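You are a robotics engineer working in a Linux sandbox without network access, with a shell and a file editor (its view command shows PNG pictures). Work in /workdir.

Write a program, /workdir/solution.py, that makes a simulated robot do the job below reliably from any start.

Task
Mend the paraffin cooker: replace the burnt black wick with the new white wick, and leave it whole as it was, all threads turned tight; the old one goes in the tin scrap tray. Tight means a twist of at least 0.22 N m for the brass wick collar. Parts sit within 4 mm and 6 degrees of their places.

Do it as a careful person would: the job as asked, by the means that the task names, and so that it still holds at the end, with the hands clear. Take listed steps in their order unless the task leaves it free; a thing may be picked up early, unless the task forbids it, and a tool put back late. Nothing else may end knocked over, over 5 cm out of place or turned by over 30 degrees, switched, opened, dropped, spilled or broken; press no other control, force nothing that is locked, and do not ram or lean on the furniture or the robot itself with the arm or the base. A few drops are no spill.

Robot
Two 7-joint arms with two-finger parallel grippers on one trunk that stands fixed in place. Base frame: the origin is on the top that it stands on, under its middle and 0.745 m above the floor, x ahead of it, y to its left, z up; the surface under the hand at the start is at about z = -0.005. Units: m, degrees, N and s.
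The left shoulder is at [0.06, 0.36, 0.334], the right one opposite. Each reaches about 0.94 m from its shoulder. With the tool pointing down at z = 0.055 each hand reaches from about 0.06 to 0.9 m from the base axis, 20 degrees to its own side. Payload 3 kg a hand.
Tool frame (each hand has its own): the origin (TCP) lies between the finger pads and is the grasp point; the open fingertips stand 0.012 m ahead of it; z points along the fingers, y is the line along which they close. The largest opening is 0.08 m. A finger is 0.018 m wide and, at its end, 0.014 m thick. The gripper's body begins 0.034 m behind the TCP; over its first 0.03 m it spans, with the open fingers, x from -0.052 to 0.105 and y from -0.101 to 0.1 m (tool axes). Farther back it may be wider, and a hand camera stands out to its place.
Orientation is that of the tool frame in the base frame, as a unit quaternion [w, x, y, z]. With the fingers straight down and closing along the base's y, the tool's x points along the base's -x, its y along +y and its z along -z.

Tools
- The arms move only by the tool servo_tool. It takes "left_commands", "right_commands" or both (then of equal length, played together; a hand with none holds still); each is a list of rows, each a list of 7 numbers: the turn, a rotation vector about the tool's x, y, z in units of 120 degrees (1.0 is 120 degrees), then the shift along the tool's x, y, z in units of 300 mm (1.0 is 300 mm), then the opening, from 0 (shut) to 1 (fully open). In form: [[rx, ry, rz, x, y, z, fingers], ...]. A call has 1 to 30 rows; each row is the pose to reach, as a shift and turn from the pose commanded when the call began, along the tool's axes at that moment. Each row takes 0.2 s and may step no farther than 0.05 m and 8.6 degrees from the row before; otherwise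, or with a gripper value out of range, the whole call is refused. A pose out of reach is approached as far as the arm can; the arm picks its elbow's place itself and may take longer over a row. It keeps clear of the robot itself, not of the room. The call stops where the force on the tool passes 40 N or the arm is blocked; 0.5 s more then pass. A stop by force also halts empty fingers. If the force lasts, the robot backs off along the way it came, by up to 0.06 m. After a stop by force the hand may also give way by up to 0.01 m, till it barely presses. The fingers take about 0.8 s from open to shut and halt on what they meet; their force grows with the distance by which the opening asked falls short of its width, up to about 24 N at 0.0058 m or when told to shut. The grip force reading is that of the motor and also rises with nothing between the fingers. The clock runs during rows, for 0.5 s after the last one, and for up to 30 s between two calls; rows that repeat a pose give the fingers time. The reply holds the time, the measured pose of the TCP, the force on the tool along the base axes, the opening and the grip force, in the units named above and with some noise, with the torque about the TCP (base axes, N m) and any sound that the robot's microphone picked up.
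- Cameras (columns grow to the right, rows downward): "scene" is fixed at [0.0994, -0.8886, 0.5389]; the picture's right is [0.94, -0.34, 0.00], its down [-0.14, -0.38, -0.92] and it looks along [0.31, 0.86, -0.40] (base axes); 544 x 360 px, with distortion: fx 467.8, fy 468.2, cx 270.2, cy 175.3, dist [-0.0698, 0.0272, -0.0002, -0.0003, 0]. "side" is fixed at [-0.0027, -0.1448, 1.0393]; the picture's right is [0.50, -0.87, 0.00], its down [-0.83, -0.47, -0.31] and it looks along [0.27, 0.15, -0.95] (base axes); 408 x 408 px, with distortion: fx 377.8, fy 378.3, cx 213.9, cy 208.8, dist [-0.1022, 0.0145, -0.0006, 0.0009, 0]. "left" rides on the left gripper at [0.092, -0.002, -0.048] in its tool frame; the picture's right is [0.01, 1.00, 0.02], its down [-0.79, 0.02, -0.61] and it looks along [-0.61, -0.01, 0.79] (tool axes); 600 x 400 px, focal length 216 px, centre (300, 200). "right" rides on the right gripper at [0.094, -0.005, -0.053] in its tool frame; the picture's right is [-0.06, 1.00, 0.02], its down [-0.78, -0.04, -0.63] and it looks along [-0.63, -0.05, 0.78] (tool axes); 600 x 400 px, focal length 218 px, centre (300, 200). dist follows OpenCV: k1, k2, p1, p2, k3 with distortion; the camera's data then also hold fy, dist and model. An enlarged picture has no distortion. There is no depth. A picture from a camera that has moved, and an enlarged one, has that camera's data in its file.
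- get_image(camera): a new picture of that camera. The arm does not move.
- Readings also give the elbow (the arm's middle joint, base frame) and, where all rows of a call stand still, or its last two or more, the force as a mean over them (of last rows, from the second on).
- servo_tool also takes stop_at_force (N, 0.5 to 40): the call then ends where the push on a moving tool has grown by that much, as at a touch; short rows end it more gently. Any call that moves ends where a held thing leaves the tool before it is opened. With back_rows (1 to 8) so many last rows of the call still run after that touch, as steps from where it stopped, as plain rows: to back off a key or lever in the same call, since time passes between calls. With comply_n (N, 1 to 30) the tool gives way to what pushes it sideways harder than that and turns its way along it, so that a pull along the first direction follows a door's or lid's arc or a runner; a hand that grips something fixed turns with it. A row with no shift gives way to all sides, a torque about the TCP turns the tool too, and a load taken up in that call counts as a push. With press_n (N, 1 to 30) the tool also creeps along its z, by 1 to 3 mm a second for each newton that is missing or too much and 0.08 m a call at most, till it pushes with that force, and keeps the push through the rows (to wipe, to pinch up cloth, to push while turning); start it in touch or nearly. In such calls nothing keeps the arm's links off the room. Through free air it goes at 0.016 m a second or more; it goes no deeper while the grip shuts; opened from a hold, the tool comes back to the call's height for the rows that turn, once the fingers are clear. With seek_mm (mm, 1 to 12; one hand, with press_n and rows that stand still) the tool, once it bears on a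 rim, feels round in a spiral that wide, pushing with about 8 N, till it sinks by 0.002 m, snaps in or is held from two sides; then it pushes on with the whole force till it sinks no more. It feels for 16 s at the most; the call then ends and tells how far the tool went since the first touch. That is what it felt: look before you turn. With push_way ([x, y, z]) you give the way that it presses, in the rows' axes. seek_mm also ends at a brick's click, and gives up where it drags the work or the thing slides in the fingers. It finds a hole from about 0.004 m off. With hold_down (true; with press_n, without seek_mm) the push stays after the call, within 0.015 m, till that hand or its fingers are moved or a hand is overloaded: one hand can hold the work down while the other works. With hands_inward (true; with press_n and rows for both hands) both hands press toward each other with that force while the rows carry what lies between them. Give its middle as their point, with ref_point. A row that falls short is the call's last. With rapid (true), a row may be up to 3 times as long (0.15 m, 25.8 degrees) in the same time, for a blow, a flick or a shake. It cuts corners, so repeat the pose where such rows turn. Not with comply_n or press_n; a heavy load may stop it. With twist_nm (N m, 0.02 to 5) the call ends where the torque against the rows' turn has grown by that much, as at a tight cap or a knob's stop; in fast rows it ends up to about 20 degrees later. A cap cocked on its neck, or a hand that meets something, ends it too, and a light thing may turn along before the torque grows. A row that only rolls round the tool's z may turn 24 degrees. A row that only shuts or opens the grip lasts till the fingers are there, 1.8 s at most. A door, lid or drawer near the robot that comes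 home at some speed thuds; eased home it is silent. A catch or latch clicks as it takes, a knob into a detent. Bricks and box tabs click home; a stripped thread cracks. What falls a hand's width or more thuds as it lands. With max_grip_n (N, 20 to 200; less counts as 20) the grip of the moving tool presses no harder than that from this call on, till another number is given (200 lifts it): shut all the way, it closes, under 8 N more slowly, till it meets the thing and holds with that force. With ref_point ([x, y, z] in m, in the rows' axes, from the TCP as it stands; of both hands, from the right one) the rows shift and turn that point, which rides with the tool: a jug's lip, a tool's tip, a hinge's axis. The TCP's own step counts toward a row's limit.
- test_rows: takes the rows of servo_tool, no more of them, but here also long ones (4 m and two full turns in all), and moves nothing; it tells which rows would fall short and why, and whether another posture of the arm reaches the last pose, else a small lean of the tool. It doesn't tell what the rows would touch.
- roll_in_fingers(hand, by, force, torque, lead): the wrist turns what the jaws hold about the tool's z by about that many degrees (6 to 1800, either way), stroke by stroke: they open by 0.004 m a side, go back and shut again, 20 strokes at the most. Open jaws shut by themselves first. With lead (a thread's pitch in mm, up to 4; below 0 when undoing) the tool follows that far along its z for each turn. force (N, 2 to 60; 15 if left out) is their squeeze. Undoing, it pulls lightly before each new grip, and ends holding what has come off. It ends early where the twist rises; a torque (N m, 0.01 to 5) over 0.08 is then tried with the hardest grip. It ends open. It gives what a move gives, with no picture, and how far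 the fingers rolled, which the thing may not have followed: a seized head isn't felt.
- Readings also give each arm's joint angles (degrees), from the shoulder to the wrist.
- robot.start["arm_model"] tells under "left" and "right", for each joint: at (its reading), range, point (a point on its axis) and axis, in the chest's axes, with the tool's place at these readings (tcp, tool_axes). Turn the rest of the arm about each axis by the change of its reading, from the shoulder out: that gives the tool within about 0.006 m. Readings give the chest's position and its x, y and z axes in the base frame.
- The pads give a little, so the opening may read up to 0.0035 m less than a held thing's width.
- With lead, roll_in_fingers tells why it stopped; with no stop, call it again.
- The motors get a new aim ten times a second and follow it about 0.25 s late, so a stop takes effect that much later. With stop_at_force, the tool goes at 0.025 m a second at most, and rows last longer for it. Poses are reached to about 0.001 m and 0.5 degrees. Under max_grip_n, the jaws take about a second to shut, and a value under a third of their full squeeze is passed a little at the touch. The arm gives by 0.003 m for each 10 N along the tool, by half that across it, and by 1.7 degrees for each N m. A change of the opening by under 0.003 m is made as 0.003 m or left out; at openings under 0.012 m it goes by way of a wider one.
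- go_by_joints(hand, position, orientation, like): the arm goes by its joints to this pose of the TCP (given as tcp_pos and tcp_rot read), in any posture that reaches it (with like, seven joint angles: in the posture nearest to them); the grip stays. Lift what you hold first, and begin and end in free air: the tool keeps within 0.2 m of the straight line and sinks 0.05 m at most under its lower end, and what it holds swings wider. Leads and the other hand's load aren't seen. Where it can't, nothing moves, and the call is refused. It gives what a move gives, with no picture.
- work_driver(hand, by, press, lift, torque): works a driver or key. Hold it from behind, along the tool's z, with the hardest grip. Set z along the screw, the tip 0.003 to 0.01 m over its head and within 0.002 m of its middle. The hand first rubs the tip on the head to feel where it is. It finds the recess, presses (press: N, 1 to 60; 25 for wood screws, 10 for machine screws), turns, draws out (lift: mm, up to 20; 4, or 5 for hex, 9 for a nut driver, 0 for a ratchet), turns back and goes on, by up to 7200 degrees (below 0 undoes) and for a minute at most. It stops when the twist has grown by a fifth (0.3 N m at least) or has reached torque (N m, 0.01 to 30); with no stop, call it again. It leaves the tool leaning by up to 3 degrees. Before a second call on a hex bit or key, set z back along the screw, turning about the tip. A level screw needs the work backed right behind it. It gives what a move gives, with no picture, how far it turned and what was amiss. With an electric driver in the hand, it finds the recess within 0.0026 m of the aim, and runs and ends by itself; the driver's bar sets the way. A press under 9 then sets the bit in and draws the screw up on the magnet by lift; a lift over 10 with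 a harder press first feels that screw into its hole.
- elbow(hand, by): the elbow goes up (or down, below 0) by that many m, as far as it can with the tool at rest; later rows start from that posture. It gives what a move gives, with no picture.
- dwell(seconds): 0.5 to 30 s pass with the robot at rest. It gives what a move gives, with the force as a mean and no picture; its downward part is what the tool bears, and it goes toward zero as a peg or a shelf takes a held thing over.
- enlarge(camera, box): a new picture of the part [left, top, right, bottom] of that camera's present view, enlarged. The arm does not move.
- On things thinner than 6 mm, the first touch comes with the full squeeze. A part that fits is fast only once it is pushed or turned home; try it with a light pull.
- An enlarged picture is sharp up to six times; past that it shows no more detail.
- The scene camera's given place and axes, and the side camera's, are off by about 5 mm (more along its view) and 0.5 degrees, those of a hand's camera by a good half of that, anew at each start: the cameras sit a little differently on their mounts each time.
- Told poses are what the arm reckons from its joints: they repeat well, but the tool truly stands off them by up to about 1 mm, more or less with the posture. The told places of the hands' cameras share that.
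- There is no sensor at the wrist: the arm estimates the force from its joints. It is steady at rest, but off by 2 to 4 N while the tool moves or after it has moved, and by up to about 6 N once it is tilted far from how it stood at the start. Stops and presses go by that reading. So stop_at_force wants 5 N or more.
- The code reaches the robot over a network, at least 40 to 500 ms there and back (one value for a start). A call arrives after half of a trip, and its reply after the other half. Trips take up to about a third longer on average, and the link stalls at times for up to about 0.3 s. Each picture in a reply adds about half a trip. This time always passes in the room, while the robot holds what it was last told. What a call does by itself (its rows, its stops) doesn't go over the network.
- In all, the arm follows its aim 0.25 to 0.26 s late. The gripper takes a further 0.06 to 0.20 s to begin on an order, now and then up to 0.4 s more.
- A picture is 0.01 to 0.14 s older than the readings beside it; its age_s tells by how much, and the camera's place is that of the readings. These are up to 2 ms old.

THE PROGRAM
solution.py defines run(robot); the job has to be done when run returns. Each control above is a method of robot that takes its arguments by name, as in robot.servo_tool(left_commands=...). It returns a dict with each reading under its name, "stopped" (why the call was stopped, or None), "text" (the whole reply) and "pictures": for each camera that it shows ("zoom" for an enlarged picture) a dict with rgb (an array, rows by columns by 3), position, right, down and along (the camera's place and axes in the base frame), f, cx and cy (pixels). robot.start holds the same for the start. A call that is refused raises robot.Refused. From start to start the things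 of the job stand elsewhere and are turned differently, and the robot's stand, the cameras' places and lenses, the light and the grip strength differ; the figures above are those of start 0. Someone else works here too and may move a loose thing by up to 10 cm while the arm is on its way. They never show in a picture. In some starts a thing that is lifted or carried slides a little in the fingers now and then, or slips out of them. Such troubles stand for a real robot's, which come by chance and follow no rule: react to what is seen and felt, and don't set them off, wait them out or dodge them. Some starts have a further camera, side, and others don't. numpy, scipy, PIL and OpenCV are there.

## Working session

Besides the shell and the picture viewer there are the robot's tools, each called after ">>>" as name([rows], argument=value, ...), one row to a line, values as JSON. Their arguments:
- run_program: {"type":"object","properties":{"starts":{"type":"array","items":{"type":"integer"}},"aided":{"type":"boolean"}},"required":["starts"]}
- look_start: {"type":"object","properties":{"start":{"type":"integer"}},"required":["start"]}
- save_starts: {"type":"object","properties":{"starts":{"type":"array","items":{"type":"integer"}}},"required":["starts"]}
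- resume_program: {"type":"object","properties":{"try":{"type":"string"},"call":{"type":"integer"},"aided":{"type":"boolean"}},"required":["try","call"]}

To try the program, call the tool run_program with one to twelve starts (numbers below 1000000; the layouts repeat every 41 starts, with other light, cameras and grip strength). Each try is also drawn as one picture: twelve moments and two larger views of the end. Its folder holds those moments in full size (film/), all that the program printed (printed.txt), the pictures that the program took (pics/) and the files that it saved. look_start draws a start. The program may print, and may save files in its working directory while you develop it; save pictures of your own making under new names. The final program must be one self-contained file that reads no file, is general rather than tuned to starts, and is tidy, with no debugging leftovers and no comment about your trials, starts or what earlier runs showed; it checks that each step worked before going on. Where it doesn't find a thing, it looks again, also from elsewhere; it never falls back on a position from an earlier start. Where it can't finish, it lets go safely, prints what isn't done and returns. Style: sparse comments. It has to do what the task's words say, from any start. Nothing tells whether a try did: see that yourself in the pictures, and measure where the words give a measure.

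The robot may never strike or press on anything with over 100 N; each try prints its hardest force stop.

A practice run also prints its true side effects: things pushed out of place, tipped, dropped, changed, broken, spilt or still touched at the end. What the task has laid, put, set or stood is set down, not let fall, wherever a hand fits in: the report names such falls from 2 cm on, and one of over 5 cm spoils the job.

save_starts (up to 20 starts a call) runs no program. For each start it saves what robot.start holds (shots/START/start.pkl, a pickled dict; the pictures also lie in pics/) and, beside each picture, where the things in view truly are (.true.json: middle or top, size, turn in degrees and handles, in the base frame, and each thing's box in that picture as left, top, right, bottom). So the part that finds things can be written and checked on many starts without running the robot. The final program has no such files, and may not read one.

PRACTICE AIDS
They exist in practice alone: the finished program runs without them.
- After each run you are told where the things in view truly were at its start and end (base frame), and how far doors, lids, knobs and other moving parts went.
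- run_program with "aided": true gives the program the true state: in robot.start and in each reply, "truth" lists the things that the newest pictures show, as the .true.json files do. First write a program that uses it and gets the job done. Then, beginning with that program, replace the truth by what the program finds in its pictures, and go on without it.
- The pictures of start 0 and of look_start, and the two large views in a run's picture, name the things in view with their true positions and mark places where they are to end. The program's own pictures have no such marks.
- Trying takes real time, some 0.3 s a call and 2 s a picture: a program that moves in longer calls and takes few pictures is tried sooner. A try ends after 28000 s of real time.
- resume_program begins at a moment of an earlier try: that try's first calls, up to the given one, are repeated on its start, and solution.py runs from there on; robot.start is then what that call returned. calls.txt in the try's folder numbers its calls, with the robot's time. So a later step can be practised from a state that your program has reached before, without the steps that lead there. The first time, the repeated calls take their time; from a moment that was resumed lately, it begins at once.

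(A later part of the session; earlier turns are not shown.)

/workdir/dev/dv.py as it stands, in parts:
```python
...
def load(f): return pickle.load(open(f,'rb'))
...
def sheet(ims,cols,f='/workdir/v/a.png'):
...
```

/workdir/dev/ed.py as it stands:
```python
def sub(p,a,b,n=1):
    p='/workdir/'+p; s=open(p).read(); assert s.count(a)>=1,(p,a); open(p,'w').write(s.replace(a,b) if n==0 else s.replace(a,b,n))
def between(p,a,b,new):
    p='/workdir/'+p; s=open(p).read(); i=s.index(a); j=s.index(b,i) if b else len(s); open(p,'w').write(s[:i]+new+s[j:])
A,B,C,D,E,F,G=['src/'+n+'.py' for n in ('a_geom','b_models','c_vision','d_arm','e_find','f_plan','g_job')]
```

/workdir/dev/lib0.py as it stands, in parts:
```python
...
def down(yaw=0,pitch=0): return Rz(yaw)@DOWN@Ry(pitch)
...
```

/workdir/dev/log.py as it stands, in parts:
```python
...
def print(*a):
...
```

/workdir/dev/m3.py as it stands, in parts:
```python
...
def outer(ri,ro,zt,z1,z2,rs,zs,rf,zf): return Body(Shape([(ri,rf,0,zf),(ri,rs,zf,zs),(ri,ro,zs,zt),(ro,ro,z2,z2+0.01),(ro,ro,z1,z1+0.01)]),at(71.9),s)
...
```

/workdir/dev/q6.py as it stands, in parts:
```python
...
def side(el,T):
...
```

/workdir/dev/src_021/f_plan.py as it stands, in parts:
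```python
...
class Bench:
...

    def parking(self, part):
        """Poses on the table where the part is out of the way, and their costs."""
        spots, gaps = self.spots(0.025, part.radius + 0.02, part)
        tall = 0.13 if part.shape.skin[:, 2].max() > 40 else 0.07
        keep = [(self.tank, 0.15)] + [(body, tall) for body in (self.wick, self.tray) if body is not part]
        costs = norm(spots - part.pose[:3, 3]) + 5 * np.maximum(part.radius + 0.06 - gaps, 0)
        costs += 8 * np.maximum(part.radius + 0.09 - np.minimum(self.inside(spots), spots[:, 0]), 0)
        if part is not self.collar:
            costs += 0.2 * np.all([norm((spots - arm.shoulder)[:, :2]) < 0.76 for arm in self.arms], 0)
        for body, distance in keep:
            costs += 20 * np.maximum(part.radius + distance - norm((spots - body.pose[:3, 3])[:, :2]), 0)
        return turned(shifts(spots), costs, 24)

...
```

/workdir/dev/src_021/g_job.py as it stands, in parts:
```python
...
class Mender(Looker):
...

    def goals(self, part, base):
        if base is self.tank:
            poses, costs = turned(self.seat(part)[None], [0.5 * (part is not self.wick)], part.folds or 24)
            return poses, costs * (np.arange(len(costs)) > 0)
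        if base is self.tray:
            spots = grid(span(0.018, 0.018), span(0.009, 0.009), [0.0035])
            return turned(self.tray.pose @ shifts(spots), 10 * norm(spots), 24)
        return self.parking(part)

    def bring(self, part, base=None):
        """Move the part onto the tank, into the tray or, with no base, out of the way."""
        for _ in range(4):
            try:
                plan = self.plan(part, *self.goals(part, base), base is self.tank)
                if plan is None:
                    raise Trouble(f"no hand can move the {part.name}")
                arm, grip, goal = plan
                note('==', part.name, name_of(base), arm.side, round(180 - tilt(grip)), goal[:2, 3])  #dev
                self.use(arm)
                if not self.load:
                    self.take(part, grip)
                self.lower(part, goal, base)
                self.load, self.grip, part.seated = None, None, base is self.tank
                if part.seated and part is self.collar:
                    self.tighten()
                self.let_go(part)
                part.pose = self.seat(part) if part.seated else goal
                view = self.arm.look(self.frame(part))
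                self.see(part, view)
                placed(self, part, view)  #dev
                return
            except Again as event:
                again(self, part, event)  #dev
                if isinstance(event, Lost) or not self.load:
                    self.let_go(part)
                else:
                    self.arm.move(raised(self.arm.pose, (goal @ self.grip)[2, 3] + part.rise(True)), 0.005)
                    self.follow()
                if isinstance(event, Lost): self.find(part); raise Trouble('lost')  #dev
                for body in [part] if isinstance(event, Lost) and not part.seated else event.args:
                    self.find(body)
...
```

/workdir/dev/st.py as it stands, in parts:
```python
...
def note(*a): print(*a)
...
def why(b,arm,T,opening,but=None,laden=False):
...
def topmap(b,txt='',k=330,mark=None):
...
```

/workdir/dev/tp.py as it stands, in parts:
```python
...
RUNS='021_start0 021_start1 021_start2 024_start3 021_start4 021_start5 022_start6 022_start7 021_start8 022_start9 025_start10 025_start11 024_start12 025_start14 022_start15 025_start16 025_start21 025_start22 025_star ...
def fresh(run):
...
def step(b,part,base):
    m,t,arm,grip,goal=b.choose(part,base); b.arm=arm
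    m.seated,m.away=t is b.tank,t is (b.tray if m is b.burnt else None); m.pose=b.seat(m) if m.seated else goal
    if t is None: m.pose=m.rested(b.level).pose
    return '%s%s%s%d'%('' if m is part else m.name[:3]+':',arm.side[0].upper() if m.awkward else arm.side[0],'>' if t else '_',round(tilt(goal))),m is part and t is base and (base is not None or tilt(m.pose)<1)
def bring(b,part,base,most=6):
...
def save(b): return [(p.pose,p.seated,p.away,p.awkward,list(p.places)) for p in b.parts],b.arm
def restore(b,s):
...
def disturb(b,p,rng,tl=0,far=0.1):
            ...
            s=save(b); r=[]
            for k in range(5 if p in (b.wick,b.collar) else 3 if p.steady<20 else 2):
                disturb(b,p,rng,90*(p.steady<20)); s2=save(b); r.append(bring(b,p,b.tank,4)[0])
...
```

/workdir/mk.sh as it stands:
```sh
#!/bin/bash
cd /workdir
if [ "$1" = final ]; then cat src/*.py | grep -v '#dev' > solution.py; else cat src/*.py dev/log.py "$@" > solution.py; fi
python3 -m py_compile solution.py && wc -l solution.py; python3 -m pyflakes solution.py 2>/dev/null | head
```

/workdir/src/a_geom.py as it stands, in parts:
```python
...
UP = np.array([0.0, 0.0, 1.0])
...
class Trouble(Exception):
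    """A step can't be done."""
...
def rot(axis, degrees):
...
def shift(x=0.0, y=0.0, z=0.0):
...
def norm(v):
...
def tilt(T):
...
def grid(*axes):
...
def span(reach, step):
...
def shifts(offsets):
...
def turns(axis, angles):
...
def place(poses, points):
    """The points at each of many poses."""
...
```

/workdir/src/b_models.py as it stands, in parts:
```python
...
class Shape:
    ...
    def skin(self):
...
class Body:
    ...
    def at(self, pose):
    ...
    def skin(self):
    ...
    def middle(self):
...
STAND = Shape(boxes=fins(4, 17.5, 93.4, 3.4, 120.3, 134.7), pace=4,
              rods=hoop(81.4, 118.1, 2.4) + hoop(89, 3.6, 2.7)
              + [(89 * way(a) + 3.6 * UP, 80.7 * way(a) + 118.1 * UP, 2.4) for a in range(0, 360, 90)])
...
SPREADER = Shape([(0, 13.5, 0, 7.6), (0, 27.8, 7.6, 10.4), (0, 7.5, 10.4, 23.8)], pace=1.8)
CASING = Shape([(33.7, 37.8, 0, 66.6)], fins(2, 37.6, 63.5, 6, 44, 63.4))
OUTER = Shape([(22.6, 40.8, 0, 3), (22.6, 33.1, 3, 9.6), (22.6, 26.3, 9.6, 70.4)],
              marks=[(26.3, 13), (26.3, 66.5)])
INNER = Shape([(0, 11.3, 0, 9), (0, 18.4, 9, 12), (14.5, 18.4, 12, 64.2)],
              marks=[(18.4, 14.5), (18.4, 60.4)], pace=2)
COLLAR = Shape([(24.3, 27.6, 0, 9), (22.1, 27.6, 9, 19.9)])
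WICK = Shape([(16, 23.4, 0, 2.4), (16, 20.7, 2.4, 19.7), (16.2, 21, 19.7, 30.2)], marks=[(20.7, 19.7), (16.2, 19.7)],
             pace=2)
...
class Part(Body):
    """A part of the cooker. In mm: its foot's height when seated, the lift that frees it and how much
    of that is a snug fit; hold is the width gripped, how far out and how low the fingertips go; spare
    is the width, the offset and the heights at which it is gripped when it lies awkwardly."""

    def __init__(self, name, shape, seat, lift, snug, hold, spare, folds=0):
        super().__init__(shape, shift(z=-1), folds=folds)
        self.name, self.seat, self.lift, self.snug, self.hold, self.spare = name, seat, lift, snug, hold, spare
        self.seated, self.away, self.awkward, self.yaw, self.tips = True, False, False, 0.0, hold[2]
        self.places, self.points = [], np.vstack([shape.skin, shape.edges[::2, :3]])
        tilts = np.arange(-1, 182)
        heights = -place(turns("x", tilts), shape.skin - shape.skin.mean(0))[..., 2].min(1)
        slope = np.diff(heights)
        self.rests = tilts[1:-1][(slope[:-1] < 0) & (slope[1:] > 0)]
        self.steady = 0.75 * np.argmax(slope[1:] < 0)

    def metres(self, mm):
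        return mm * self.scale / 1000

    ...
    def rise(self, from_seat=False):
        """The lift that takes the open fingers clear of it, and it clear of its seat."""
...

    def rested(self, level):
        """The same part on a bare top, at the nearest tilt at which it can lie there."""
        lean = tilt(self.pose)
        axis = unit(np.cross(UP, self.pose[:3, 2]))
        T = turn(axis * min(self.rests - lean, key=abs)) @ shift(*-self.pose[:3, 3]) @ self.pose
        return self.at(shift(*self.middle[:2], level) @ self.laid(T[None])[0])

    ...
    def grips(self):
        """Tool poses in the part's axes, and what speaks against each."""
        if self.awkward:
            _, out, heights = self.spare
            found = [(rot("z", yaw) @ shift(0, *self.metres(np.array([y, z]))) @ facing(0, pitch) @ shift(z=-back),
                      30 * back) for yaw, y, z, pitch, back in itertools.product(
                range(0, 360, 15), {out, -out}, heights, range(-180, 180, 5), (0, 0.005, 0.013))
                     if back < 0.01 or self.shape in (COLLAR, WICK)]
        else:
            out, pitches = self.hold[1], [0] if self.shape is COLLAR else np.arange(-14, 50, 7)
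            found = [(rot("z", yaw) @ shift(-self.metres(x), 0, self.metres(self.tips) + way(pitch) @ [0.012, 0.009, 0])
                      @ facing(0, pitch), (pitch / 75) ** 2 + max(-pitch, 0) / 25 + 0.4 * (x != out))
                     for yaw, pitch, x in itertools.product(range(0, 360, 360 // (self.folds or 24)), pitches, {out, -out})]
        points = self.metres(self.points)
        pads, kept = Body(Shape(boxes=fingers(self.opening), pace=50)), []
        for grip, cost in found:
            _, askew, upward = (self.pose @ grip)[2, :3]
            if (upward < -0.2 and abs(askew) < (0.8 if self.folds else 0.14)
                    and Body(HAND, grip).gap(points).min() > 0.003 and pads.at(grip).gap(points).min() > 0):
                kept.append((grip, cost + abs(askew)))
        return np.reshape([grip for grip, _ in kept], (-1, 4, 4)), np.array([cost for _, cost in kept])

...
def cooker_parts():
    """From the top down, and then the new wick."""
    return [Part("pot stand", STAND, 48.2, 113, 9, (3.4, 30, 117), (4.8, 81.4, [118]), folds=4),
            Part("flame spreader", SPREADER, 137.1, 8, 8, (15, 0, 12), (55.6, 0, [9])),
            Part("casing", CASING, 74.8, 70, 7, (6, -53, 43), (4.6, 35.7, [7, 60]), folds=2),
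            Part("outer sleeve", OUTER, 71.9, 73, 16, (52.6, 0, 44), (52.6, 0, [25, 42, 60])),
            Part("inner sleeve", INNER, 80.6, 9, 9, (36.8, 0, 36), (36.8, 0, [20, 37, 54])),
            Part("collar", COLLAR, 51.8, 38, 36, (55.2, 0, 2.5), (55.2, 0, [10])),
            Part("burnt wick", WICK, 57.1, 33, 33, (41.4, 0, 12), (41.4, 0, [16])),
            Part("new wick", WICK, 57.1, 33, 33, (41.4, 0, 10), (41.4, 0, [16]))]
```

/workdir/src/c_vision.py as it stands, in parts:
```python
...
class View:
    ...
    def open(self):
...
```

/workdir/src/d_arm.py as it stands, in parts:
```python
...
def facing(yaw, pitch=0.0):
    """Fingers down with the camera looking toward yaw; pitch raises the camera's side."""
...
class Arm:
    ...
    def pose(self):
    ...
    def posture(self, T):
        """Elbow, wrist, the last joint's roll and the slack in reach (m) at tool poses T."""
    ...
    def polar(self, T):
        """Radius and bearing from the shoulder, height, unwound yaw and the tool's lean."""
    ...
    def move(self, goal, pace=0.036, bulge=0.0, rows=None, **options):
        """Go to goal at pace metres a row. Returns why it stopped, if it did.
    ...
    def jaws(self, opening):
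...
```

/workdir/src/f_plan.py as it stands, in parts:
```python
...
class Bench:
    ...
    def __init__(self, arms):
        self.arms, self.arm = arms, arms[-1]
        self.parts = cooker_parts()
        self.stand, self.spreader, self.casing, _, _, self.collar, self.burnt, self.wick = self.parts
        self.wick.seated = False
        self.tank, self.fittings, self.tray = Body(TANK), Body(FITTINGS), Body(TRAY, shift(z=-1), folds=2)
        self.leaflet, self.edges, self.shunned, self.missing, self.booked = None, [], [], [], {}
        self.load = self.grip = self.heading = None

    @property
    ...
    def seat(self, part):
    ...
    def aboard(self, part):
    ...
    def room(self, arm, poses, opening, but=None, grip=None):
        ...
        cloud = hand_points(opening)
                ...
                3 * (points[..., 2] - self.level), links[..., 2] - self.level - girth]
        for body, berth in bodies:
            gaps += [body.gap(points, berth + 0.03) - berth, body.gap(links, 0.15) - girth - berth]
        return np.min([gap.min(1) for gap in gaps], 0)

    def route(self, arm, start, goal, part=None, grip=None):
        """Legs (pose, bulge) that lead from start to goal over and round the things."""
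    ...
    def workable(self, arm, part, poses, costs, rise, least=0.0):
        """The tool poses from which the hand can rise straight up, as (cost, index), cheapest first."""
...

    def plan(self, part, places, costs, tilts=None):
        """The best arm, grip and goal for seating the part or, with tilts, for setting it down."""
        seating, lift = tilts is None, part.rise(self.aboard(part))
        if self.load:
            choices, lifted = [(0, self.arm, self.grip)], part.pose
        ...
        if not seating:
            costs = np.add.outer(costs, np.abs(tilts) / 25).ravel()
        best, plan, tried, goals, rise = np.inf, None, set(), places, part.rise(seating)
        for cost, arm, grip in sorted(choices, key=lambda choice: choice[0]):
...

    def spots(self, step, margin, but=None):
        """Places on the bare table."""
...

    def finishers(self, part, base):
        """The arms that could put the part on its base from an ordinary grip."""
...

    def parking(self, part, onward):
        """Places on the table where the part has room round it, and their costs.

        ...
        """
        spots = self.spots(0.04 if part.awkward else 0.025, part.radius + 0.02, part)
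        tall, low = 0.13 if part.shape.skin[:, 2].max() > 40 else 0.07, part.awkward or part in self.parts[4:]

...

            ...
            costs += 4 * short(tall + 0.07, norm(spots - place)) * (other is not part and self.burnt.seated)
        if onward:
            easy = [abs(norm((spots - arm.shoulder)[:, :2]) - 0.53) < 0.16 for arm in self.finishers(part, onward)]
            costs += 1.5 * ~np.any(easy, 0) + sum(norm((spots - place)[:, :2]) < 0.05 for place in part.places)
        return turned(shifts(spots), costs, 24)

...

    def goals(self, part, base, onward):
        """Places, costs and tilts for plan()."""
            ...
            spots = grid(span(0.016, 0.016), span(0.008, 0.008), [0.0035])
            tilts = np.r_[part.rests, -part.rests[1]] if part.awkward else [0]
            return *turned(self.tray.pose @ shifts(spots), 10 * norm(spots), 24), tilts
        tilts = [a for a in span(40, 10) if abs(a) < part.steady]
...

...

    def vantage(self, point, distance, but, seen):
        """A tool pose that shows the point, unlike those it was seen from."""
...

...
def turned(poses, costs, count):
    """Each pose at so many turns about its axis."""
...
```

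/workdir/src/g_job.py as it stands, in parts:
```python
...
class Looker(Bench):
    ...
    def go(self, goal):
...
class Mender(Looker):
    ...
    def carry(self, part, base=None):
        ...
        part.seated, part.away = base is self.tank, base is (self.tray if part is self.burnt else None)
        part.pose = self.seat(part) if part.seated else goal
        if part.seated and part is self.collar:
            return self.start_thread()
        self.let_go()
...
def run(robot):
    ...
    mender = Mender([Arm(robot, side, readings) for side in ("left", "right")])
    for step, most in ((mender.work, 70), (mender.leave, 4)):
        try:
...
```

```bash
cd /workdir/dev && export OMP_NUM_THREADS=1 && cat /tmp/a.txt /tmp/b.txt; cat > t7.py <<'E'
from tp import *
ims=[]
for f in sorted(glob.glob('/tmp/fail_*'))[:15]:
    run,s,k,r=load(f); b=fresh(run); restore(b,(s,b.arm)); p=b.parts[k]; p.awkward=True; g,d=p.grips(); txt=[]
    for a in b.arms:
        T=p.pose@g; T=T[a.posture(T)[3]>0.004]
        if len(T):
            room=np.concatenate([b.room(a,T[i:i+50],p.opening,p) for i in range(0,len(T),50)]); txt.append(a.side[0]+' '+why(b,a,T[room.argmax()],p.opening,p))
    print(f[10:-4],r,' | '.join(txt)); ims.append(topmap(b,f[10:-4]+' '+r,mark=p))
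sheet(ims,3)
E
python3 t7.py | cut -c1-190
```

```text
0 rrrrrlr [20, 15, 13, 18, 15, 15] 11s inn R_90R>0,!FAIL cas r_0r>0 96s
2 rrrrrlr [22, 16, 12, 8, 15, 20] 10s inn R_90R>0 cas L_0l>0 76s
4 rrrrrll [12, 15, 11, 8, 14, 19] 8s inn R_90R_90R>0,R_90R>0 cas R_0r>0 82s
6 llllrll [17, 9, 12, 9, 20, 18] 12s col L_0l>0,R_0l>0,L_0l>0 cas R_0r>0 78s
8 rlrlrll [23, 10, 18, 8, 16, 18] 9s inn R_90R>0 61s
10 rrrrrll [26, 10, 12, 16, 14, 20] 9s 63s
12 rrrrrll [13, 12, 9, 15, 13, 20] 10s col L_0l>0,L_0l>0 inn pot:r_0R>0,R_90R_90R_90R_90FAIL pot r_0r>0 232s
15 rrrrrlr [20, 16, 14, 7, 15, 20] 9s 62s
21 rrrlrrl [13, 9, 10, 20, 16, 17] 7s col l_0r>0 cas L_0l>0 72s
23 rlrrlll [14, 10, 11, 10, 20, 16] 16s inn L_90R>0 cas R_0r>0 122s
1 rrrlrll [19, 8, 11, 16, 11, 19] 13s inn R_90R>0 64s
3 rrrrrlr [19, 12, 10, 13, 14, 18] 12s inn R_90R_90R>0 cas R_0r_0r>0,R_0r_0r_0r>0 117s
5 llrrrlr [13, 15, 25, 20, 20, 15] 12s cas r_0r>0 114s
7 llrlrll [18, 6, 19, 8, 18, 9] 12s col r_0l>0,r_0l>0,R_20L_0l>0,r_0l>0 68s
9 lrrrrll [12, 16, 12, 9, 15, 12] 10s 85s
11 rrrrrll [18, 14, 9, 12, 13, 15] 21s new !FAIL col r_0r_0l>0,R_0r_0r_0r_0FAIL inn R_90R>0,R_90R_90R_90R_90FAIL cas R_0r>0 190s
14 rrllrll [18, 18, 17, 9, 10, 21] 9s inn R_90L>0,pot:r_0R_90R_90R>0,L_90R>0 cas l_0l>0 96s
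16 llrlrlr [13, 8, 10, 8, 10, 8] 12s col !FAIL,R_0r_0r_0r_0FAIL,L_0L_0L_0l>0,R_0R_0r_0r_0FAIL,L_0L_0L_0l>0 inn R_90R_90R_90R_90FAIL 122s
22 rlrrlll [14, 15, 13, 7, 19, 20] 15s inn L_90L_0l>0 cas r_0r>0 fla !FAIL 99s
36 llrrrlL [23, 11, 16, 8, 18, 15] 24s col L_0r_0r_0l>0,L_0r_0r_0l>0 85s
0_inn2 !FAIL r LEAFLET[-33 103 -34] -5 table 7 slack 10
11_col4 R_0r_0r_0r_0FAIL l LEAFLET[  36  -73 -134] -11 wall -5 table 11 | r wall 4 table 5 slack 6
11_inn1 R_90R_90R_90R_90FAIL l LEAFLET[ 94  16 -66] -26 LEAFLETL7 -23 table -23 | r table 5 CASING[ 33 -66 -34] 17 STAND_HULL[ -36  -92 -152] 19
11_new3 !FAIL l MOUNTS[  33 -103  -34] -7 table -4 TRAYL7 18 | r MOUNTS[ 33 -84 -34] -9 MOUNTSL5 -6 armL6 1
12_inn2 R_90R_90R_90R_90FAIL r slack 8 table 9 STAND_HULLL7 22
16_col0 !FAIL l LEAFLET[113 -16 -37] -13 slack 5 table 5 | r LEAFLET[-52  25 -36] -2 INNER[113  16 -80] 2 INNERL6 8
16_col1 R_0r_0r_0r_0FAIL l INNER[ 16 -66 -34] -9 LEAFLETL6 -2 LEAFLET[ 33 103 -34] 7 | r INNER[ 75  16 -37] 9 table 9 LEAFLETL8 11
16_col3 R_0R_0r_0r_0FAIL l table 8 TANK[ 33 103 -34] 8 slack 11 | r table 8 slack 10 MOUNTS[  33 -103  -34] 26
16_inn0 R_90R_90R_90R_90FAIL r table 6 CASING[ 94 -16 -37] 20 wallL 40
22_fla1 !FAIL l LEAFLETL4 -4 table 1 wallL 8 | r LEAFLETL3 -29 LEAFLET[ 33 103 -34] -10 table -5
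```

View /workdir/v/a.png

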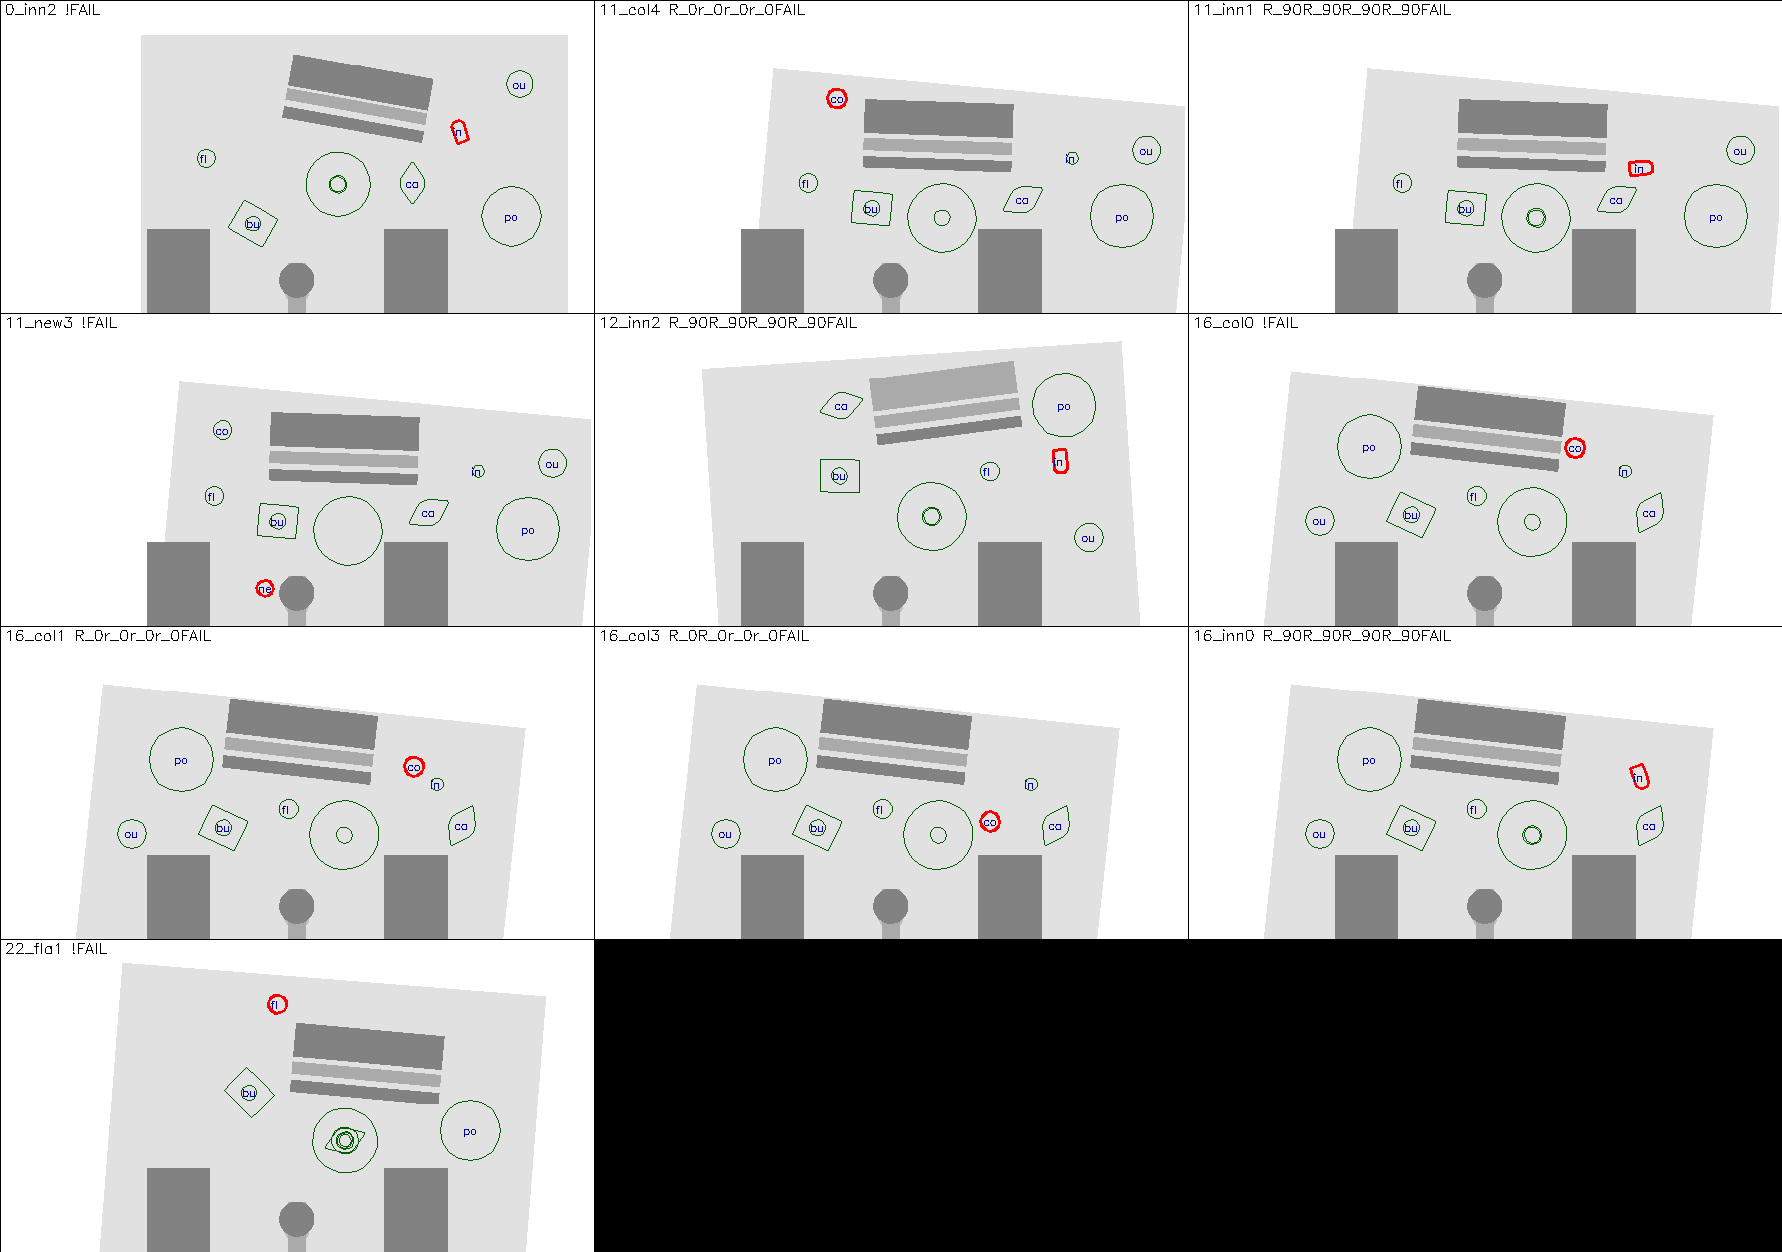

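```bash
cd /workdir/dev && export OMP_NUM_THREADS=1 && cat > e.py <<'E'
from ed import *
between(F,"    def finishers(self","        spots = self.spots(0.04",'''    def parking(self, part):
        """New places on the table where the part has room round it, and their costs."""
''')
between(F,"        if onward:\n            easy","        return turned(shifts(spots)",'''        costs += sum(norm((spots - place)[:, :2]) < 0.05 for place in part.places)
''')
between(F,"    def goals(self","    def vantage",'''    def goals(self, part, base):
        """Places, costs and tilts for plan()."""
        lying = [part.rests[1], -part.rests[1]]
        if base is self.tank:
            poses, costs = turned(self.seat(part)[None], [0.5 * (part is not self.wick)], part.folds or 24)
            return poses, costs * (np.arange(len(costs)) > 0) * (not part.awkward)
        if base is self.tray:
            spots = grid(span(0.016, 0.016), span(0.008, 0.008), [0.0035])
            return *turned(self.tray.pose @ shifts(spots), 10 * norm(spots), 24), [0] + [*lying, 180] * part.awkward
        tilts = [a for a in span(40, 10) if abs(a) < part.steady] + lying
        return *self.parking(part), tilts if tilt(part.pose) > 30 else [0]

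    def staging(self, part, base):
        """Poses on the table from which a hand can take the part to its base, found by planning backward."""
        pose, found = part.pose, []
        nearest = min(self.arms, key=lambda arm: norm(arm.shoulder - part.middle))
        for part.awkward in (False, True)[:1 + (tilt(pose) > 30 and part is not self.collar)]:
            places, costs = self.parking(part)
            costs += norm((places[:, :3, 3] - nearest.shoulder)[:, :2]) > 0.72
            part.pose = self.goals(part, base)[0][0]
            for _ in range(8):
                plan = self.plan(part, places, costs, [part.rests[1], -part.rests[1]] if part.awkward else [0])
                if not plan:
                    break
                found.append(plan[2])
                costs += 50 * (norm(places[:, :2, 3] - part.at(plan[2]).middle[:2]) < 0.045)
            part.pose = pose
        return turned(np.reshape(found, (-1, 4, 4)), 0.03 * np.arange(len(found)), part.folds or 24)

    def moves(self, part, base):
        """What might be moved where, and by what kind of grip, to bring the part nearer its base; best first."""
        kinds = [part.awkward] if self.load else [False, True]
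        for part.awkward in kinds:
            if base and not (part.awkward and part is self.collar):
                yield part, base, self.goals(part, base)
        if base and not self.load:
            goals = self.staging(part, base)
            for part.awkward in kinds:
                yield part, None, goals
        for part.awkward in kinds:
            yield part, None, self.goals(part, None)
        for other in sorted(self.parts[:6], key=lambda other: norm(other.middle - part.middle)):
            if other.away and not self.load and norm(other.middle - part.middle) < other.radius + 0.13:
                other.awkward = False
                yield from [(other, None, self.goals(other, None))] * (len(other.places) < 3)

    def choose(self, part, base):
        """The first move that a hand can make, with a narrower berth if need be."""
        part.away = False
        for self.caution in (1, 0.2):
            for mover, target, goals in self.moves(part, base):
                plan = self.plan(mover, *goals)
                if plan:
                    return mover, target, *plan
        raise Trouble(f"no hand can move the {part.name}")

''')
sub(F,'''        for body, berth in bodies:
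            gaps +=''','''        for body, berth in bodies:
            berth *= self.caution
            gaps +=''')
sub(F,"        self.load = self.grip = self.heading = None\n","        self.load, self.grip, self.heading, self.caution = None, None, None, 1\n")
sub(F,'''        seating, lift = tilts is None, part.rise(self.aboard(part))
''','''        exact, lift = tilts is None, part.rise(self.aboard(part))
        if not len(places):
            return None
''')
sub(F,'"""The best arm, grip and goal for seating the part or, with tilts, for setting it down."""','"""The best arm, grip and goal. The places are poses for the part or, with tilts, spots to set it on."""')
sub(F,"places, part.rise(seating)","places, part.rise(self.aboard(part.at(places[0])))")
s=open('/workdir/'+F).read(); i=s.index('    def plan('); j=s.index('    def spots('); open('/workdir/'+F,'w').write(s[:i]+s[i:j].replace('seating','exact')+s[j:])
sub(G,'''        part.pose = self.seat(part) if part.seated else goal
''','''        part.pose = self.seat(part) if part.seated else goal
        part.places.append(part.middle)
''')
between(B,"        if self.awkward:\n            _, out, heights","        else:\n            out, pitches",'''        if self.awkward:
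            top = self.skin[:, 2].max()
            spots = [rot("z", yaw) @ shift(0, self.metres(y), self.metres(z))
                     for yaw in range(0, 360, 15) for out, z in self.spare[1:] for y in {out, -out}]
            leans = [(facing(0, pitch) @ shift(z=-back), 30 * back + max(-pitch, 0) / 200)
                     for pitch in range(-180, 180, 5) for back in (0, 0.005, 0.013)[:2 + (self.shape in (COLLAR, WICK))]]
            found = [(spot @ lean, cost) for spot in spots if (self.pose @ spot)[2, 3] > top - 0.05 for lean, cost in leans]
''')
sub(B,"(0.8 if self.folds else 0.14)","(0.8 if self.folds else 0.52)")
between(B,'    return [Part("pot stand"',None,'''    return [Part("pot stand", STAND, 48.2, 113, 9, (3.4, 30, 117), (5, (81.4, 118), (89, 3.6)), folds=4),
            Part("flame spreader", SPREADER, 137.1, 8, 8, (15, 0, 12), (55.6, (0, 9))),
            Part("casing", CASING, 74.8, 70, 7, (6, -53, 43), (4.6, (35.7, 7), (35.7, 60)), folds=2),
            Part("outer sleeve", OUTER, 71.9, 73, 16, (52.6, 0, 44), (52.6, (0, 25), (0, 42), (0, 60))),
            Part("inner sleeve", INNER, 80.6, 9, 9, (36.8, 0, 36), (36.8, (0, 20), (0, 37), (0, 54))),
            Part("collar", COLLAR, 51.8, 38, 36, (55.2, 0, 2.5), (55.2, (0, 10))),
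            Part("burnt wick", WICK, 57.1, 33, 33, (41.4, 0, 12), (41.4, (0, 16))),
            Part("new wick", WICK, 57.1, 33, 33, (41.4, 0, 10), (41.4, (0, 16)))]


''')
sub(B,"is the width, the offset and the heights at which it is gripped when it lies awkwardly.","is the width and the points (radius, height) at which it is gripped when it lies awkwardly.")
sub('dev/tp.py',"    if t is None: m.pose=m.rested(b.level).pose","    if t is None: m.pose=m.rested(b.level).pose; m.places.append(m.middle)")
E
python3 e.py; cat > t8.py <<'E'
from tp import *
for f in sorted(glob.glob('/tmp/fail_*'))[int(sys.argv[1])::2]:
    run,s,k,r=load(f); b=fresh(run); restore(b,(s,b.arm)); p=b.parts[k]; t0=time.time()
    print(f[10:-4],bring(b,p,b.tank,5)[0],'%.0fs'%(time.time()-t0),flush=True)
E
timeout 550 python3 t8.py 0 > /tmp/a.txt 2>&1 & cd /workdir/dev; OMP_NUM_THREADS=1 timeout 550 python3 t8.py 1  > /tmp/b.txt 2>&1; wait; cat /tmp/a.txt /tmp/b.txt
```

```text
0_inn2 R>0 1s
11_inn1 R_90R>0 108s
12_inn2 R_90R>0 116s
16_col1 R_0R_0l>0 52s
16_inn0 R>0 2s
11_col4 R_0l>0 22s
11_new3 !FAIL 72s
16_col0 R_0L_0l>0 59s
16_col3 R_0l>0 29s
22_fla1 l>0 13s
```

```bash
cd /workdir/dev && export OMP_NUM_THREADS=1 && cat > t9.py <<'E'
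from tp import *
rng=np.random.default_rng(int(sys.argv[1]))
for run in RUNS[int(sys.argv[1])::10]:
    b=fresh(run)
    for p in b.parts[:6]: bring(b,p,None)
    bring(b,b.burnt,b.tray)
    for p in [b.wick]+b.parts[5::-1]:
        s=save(b); r=[]
        for tl in p.rests[1:]:
            if p is b.spreader and tl==180: continue
            t0=time.time(); disturb(b,p,rng,tl,0.06); r.append('%d: %s %.0fs'%(tl,bring(b,p,b.tank,4)[0],time.time()-t0)); restore(b,s)
        p.seated,p.away,p.pose=True,False,b.seat(p)
        print(run[9:],p.name,' | '.join(r),flush=True)
E
cat > t10.py <<'E'
from tp import *
import cProfile,pstats
run,s,k,r=load('/tmp/fail_12_inn2.pkl'); b=fresh(run); restore(b,(s,b.arm)); p=b.parts[k]
cProfile.run('print(bring(b,p,b.tank,1))','/tmp/prof'); pstats.Stats('/tmp/prof').sort_stats('cumtime').print_stats(12)
E
timeout 570 python3 t9.py 0 > /tmp/a.txt 2>&1 & cd /workdir/dev; OMP_NUM_THREADS=1 timeout 550 python3 t10.py | tail -16 | cut -c1-130; OMP_NUM_THREADS=1 timeout 400 python3 t9.py 6; wait; cat /tmp/a.txt
```

```text
   ncalls  tottime  percall  cumtime  percall filename:lineno(function)
        1    0.000    0.000  145.691  145.691 {built-in method builtins.exec}
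        1    0.000    0.000  145.691  145.691 <string>:1(<module>)
        1    0.000    0.000  145.691  145.691 /workdir/dev/tp.py:20(bring)
        1    0.000    0.000  145.691  145.691 /workdir/dev/tp.py:15(step)
        1    0.000    0.000  145.690  145.690 /workdir/src/f_plan.py:248(choose)
       20    0.894    0.045  145.664    7.283 /workdir/src/f_plan.py:130(plan)
        5    0.000    0.000  143.954   28.791 /workdir/src/f_plan.py:231(moves)
        1    0.010    0.010  143.953  143.953 /workdir/src/f_plan.py:214(staging)
     8080    1.274    0.000   96.655    0.012 /workdir/src/f_plan.py:59(room)
   308034   15.332    0.000   94.494    0.000 /workdir/src/b_models.py:165(gap)
    19162    0.782    0.000   63.142    0.003 /workdir/src/f_plan.py:110(workable)
       90    0.041    0.000   62.898    0.699 /workdir/src/f_plan.py:74(route)


6 new wick 95: R_95L>0 74s | 180: out:l_0!FAIL 263s
6 collar 90: L_30L_0l>0 14s | 180: !FAIL 21s
0 new wick 95: R_95L>0 67s | 180: !FAIL 161s
0 collar 90: L_10l>0 7s | 180: fla:r_0!FAIL 33s
0 inner sleeve 90: R>0 2s | 180: R_90R>0 100s
0 outer sleeve 102: R>0 2s | 180: R_102R>0 75s
0 casing 90: R_0r>0 18s | 180: R_90R_90R_90R_90FAIL 89s
```

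```bash
cd /workdir/dev && export OMP_NUM_THREADS=1 && cat > e.py <<'E'
from ed import *
between(B,"        tilts = np.arange(-1, 182)","    def metres",'''        tilts = np.arange(-1, 182)
        rising = np.diff(-place(turns("x", tilts), shape.skin - shape.skin.mean(0))[..., 2].min(1)) > 0
        self.rests = tilts[1:-1][~rising[:-1] & rising[1:]]  # the tilts at which it lies still
        self.brinks = tilts[1:-1][rising[:-1] & ~rising[1:]]  # and at which it topples

''')
sub(B,'''    def rested(self, level):''','''    def safe_tilts(self):
        """Tilts from which it settles upright or on its side when let go."""
        return [a for a in span(130, 5) for rest in self.rests[:2]
                if abs(abs(a) - rest) < 2 * abs(abs(a) - self.brinks).min() and (a % 10 == 0 or abs(abs(a) - rest) < 3)]

    def rested(self, level):''')
sub(F,'''        tilts = [a for a in span(40, 10) if abs(a) < part.steady] + lying
        return *self.parking(part), tilts if tilt(part.pose) > 30 else [0]
''','''        return *self.parking(part), part.safe_tilts() if tilt(part.pose) > 30 else [0]
''')
sub(F,"        lying = [part.rests[1], -part.rests[1]]\n","")
sub(F,"10 * norm(spots), 24), [0] + [*lying, 180] * part.awkward","10 * norm(spots), 24), tilts")
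sub(F,"            return *turned(self.tray.pose","            tilts = np.r_[part.rests, -part.rests[1]] if part.awkward else [0]\n            return *turned(self.tray.pose")
sub(F,"            costs = np.add.outer(costs, np.abs(tilts) / 25).ravel()","            costs = np.add.outer(costs, [abs(a) / 40 + abs(part.rests - abs(a)).min() / 20 for a in tilts]).ravel()")
sub(F,"for _ in range(8):\n                plan = self.plan(part, places","for _ in range(4 if part.awkward else 8):\n                plan = self.plan(part, places")
s=open('tp.py').read().replace('p.steady<20','p is b.parts[4]'); open('tp.py','w').write(s)
E
python3 e.py; cat > t11.py <<'E'
from tp import *
b=fresh(RUNS[0])
for p in b.parts: print(p.name,p.rests,p.brinks,[int(a) for a in p.safe_tilts() if a>=0])
for p in b.parts[:6]: bring(b,p,None)
bring(b,b.burnt,b.tray); bring(b,b.wick,b.tank); p=b.collar
disturb(b,p,np.random.default_rng(0),180,0.05); p.awkward=True; g,d=p.grips()
for a in b.arms:
    w=list(b.workable(a,p,p.pose@g,d,p.rise())); print(a.side,sorted({round(a.polar(p.pose@g[k])[5]) for _,k in w}))
t0=time.time(); print(bring(b,p,b.tank,4),time.time()-t0)
E
python3 t11.py
```

```text
pot stand [  0  89 180] [ 51 122] [0, 0, 10, 10, 20, 30, 70, 80, 90, 100, 110]
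flame spreader [  0 147 180] [ 83 150] [0, 0, 10, 10, 20, 30, 40, 50, 110, 120, 130]
casing [  0  90 180] [ 45 128] [0, 10, 20, 70, 80, 90, 100, 110]
outer sleeve [  0 102 180] [ 65 153] [0, 0, 10, 10, 20, 20, 30, 40, 80, 90, 100, 110, 120, 130]
inner sleeve [  0  90 180] [ 24 154] [0, 10, 50, 50, 60, 60, 70, 70, 80, 80, 90, 90, 100, 100, 110, 120, 130]
collar [  0  90 180] [ 71 111] [0, 0, 10, 10, 20, 20, 30, 30, 40, 40, 50, 80, 90, 100]
burnt wick [  0  95 180] [ 62 131] [0, 0, 10, 10, 20, 20, 30, 40, 80, 90, 95, 100, 110]
new wick [  0  95 180] [ 62 131] [0, 0, 10, 10, 20, 20, 30, 40, 80, 90, 95, 100, 110]
left [-25, -20, -15, -10, -5, 0, 5, 10, 15, 20, 25, 30, 35, 40, 45]
right [-25, -20, -15, 15, 20, 25, 30, 35, 40, 45]
('L_100L_10l>0', True) 17.274999856948853
```

```bash
cd /workdir/dev && export OMP_NUM_THREADS=1 && cat > e.py <<'E'
from ed import *
between(B,"        return [a for a in span(130, 5)","    def rested",'''        side = [self.rests[1] + d for d in span(20, 10) if abs(d) < abs(self.brinks - self.rests[1]).min() - 10]
        return [a for a in span(70, 10) if abs(a) < self.brinks[0] - 12] + side + [-a for a in side]

''')
sub(G,"((mender.work, 70)","((mender.work, 90)")
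E
python3 e.py; cat > tip.py <<'E'
# practice only: tip parked parts over to exercise the recovery
TIP = dict(names=None)
_lower = Mender.lower
def _lower3(self, part, goal, base):
    if TIP['names'] is None:
        k = int(abs(self.tank.pose[0, 3]) * 1e6); TIP['rng'] = np.random.default_rng(k)
        TIP['names'] = {'inner sleeve', str(TIP['rng'].choice(['collar', 'collar', 'outer sleeve', 'casing', 'flame spreader']))}
    if base is None and part.name in TIP['names']:
        arm = self.arm; top = shift(z=0.12) @ goal @ self.grip
        self.go(top); pitch = arm.polar(top)[5]
        want = part.brinks[0] + 20 + (45 if part in (self.collar, self.spreader) and TIP['rng'].random() < 0.7 else 0)
        for w, z, yaw in itertools.product((want, want - 15, want - 30, want - 45), (-0.06, -0.03, 0, 0.04), range(0, 360, 30)):
            T = shift(*top[:3, 3] + z * UP) @ facing(arm.yaw + yaw, pitch + w)
            if arm.posture(T)[3] > 0.01 and self.room(arm, T[None], part.opening, part, self.grip)[0] > 0.01 and self.route(arm, top, T, part, self.grip):
                TIP['names'].remove(part.name)
                self.go(T); arm.jaws(part.opening); note('DROP', part.name, w, np.round(arm.pose[:3, 3] * 1000))
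                arm.move(shift(z=0.05) @ arm.aim); arm.jaws(0)
    return _lower(self, part, goal, base)
Mender.lower = _lower3
E
cd .. && ./mk.sh dev/tip.py
```

```text
2013 solution.py
```

>>> run_program(starts=[13,17,18,19,20,24], aided=true)

```text
start 13: the program ran to its end; ended at 358 s after 131 calls; force stops 0; side effects: none; picture: runs/027_start13/film.png
truly, at the start (base frame, m): green paraffin cooker tank middle [0.336, -0.103, 0.044], turned -84.0 degrees; new white wick middle [0.37, 0.122, 0.013], turned 93.0 degrees; flanged outer sleeve middle [0.336, -0.103, 0.111], turned -84.0 degrees; orange burner casing middle [0.336, -0.103, 0.112], turned -84.0 degrees; flame spreader middle [0.336, -0.103, 0.156], turned -84.0 degrees; black pot stand middle [0.336, -0.103, 0.12], turned -84.0 degrees; brass wick collar middle [0.336, -0.103, 0.062], turned -84.0 degrees; tin scrap tray top [0.156, 0.129, 0.0], turned -104.0 degrees; paraffin cooker leaflet middle [0.619, -0.227, 0.134], turned -77.0 degrees
truly, at the end (base frame, m): green paraffin cooker tank middle [0.336, -0.103, 0.044], turned -84.0 degrees; new white wick middle [0.37, 0.122, 0.013], turned 93.0 degrees; narrow inner sleeve middle [0.336, -0.103, 0.116], turned -84.0 degrees; flanged outer sleeve middle [0.336, -0.103, 0.111], turned -84.0 degrees; orange burner casing middle [0.49, -0.31, 0.037], turned -45.0 degrees; flame spreader middle [0.62, -0.624, 0.01], turned -151.0 degrees; black pot stand middle [0.371, -0.55, 0.067], turned -150.0 degrees; brass wick collar middle [0.336, -0.103, 0.062], turned -84.0 degrees; tin scrap tray top [0.156, 0.129, 0.0], turned -104.0 degrees
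Stopped: no hand can move the casing.
Not done: take off the casing; take off the outer sleeve; take off the inner sleeve; take off the collar; put the burnt wick in the tray; fit the new wick; fit the collar; tighten the collar; fit the inner sleeve; fit the outer sleeve; fit the casing; fit the flame spreader; fit the pot stand.

start 17: the program ran to its end; ended at 1427 s after 710 calls; force stops 0; side effects: none; picture: runs/027_start17/film.png
truly, at the start (base frame, m): green paraffin cooker tank middle [0.271, -0.194, 0.04], turned -70.0 degrees; new white wick middle [0.186, 0.003, 0.011], turned 82.0 degrees; flanged outer sleeve middle [0.271, -0.194, 0.101], turned -70.0 degrees; orange burner casing middle [0.271, -0.194, 0.102], turned -70.0 degrees; flame spreader middle [0.271, -0.194, 0.143], turned -70.0 degrees; black pot stand middle [0.271, -0.194, 0.11], turned -70.0 degrees; brass wick collar middle [0.271, -0.194, 0.057], turned -70.0 degrees; tin scrap tray top [0.134, 0.098, 0.0], turned -78.0 degrees; paraffin cooker leaflet middle [0.578, -0.101, 0.128], turned -80.0 degrees
truly, at the end (base frame, m): green paraffin cooker tank middle [0.262, -0.198, 0.04], turned -74.0 degrees; new white wick middle [0.262, -0.198, 0.067], turned 85.0 degrees; narrow inner sleeve middle [0.262, -0.199, 0.106], turned 39.0 degrees; flanged outer sleeve middle [0.263, -0.199, 0.101], turned -125.0 degrees; orange burner casing middle [0.263, -0.199, 0.102], turned -74.0 degrees; flame spreader middle [0.263, -0.199, 0.143], turned -74.0 degrees; black pot stand middle [0.262, -0.199, 0.11], turned -74.0 degrees; brass wick collar middle [0.262, -0.198, 0.057], turned 102.0 degrees; burnt black wick middle [0.134, 0.099, 0.015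], turned -63.0 degrees; tin scrap tray top [0.134, 0.098, 0.0], turned -78.0 degrees

start 18: the simulator could not run this start; take another

start 19: the simulator could not run this start; take another

start 20: the simulator could not run this start; take another

start 24: the simulator could not run this start; take another
```

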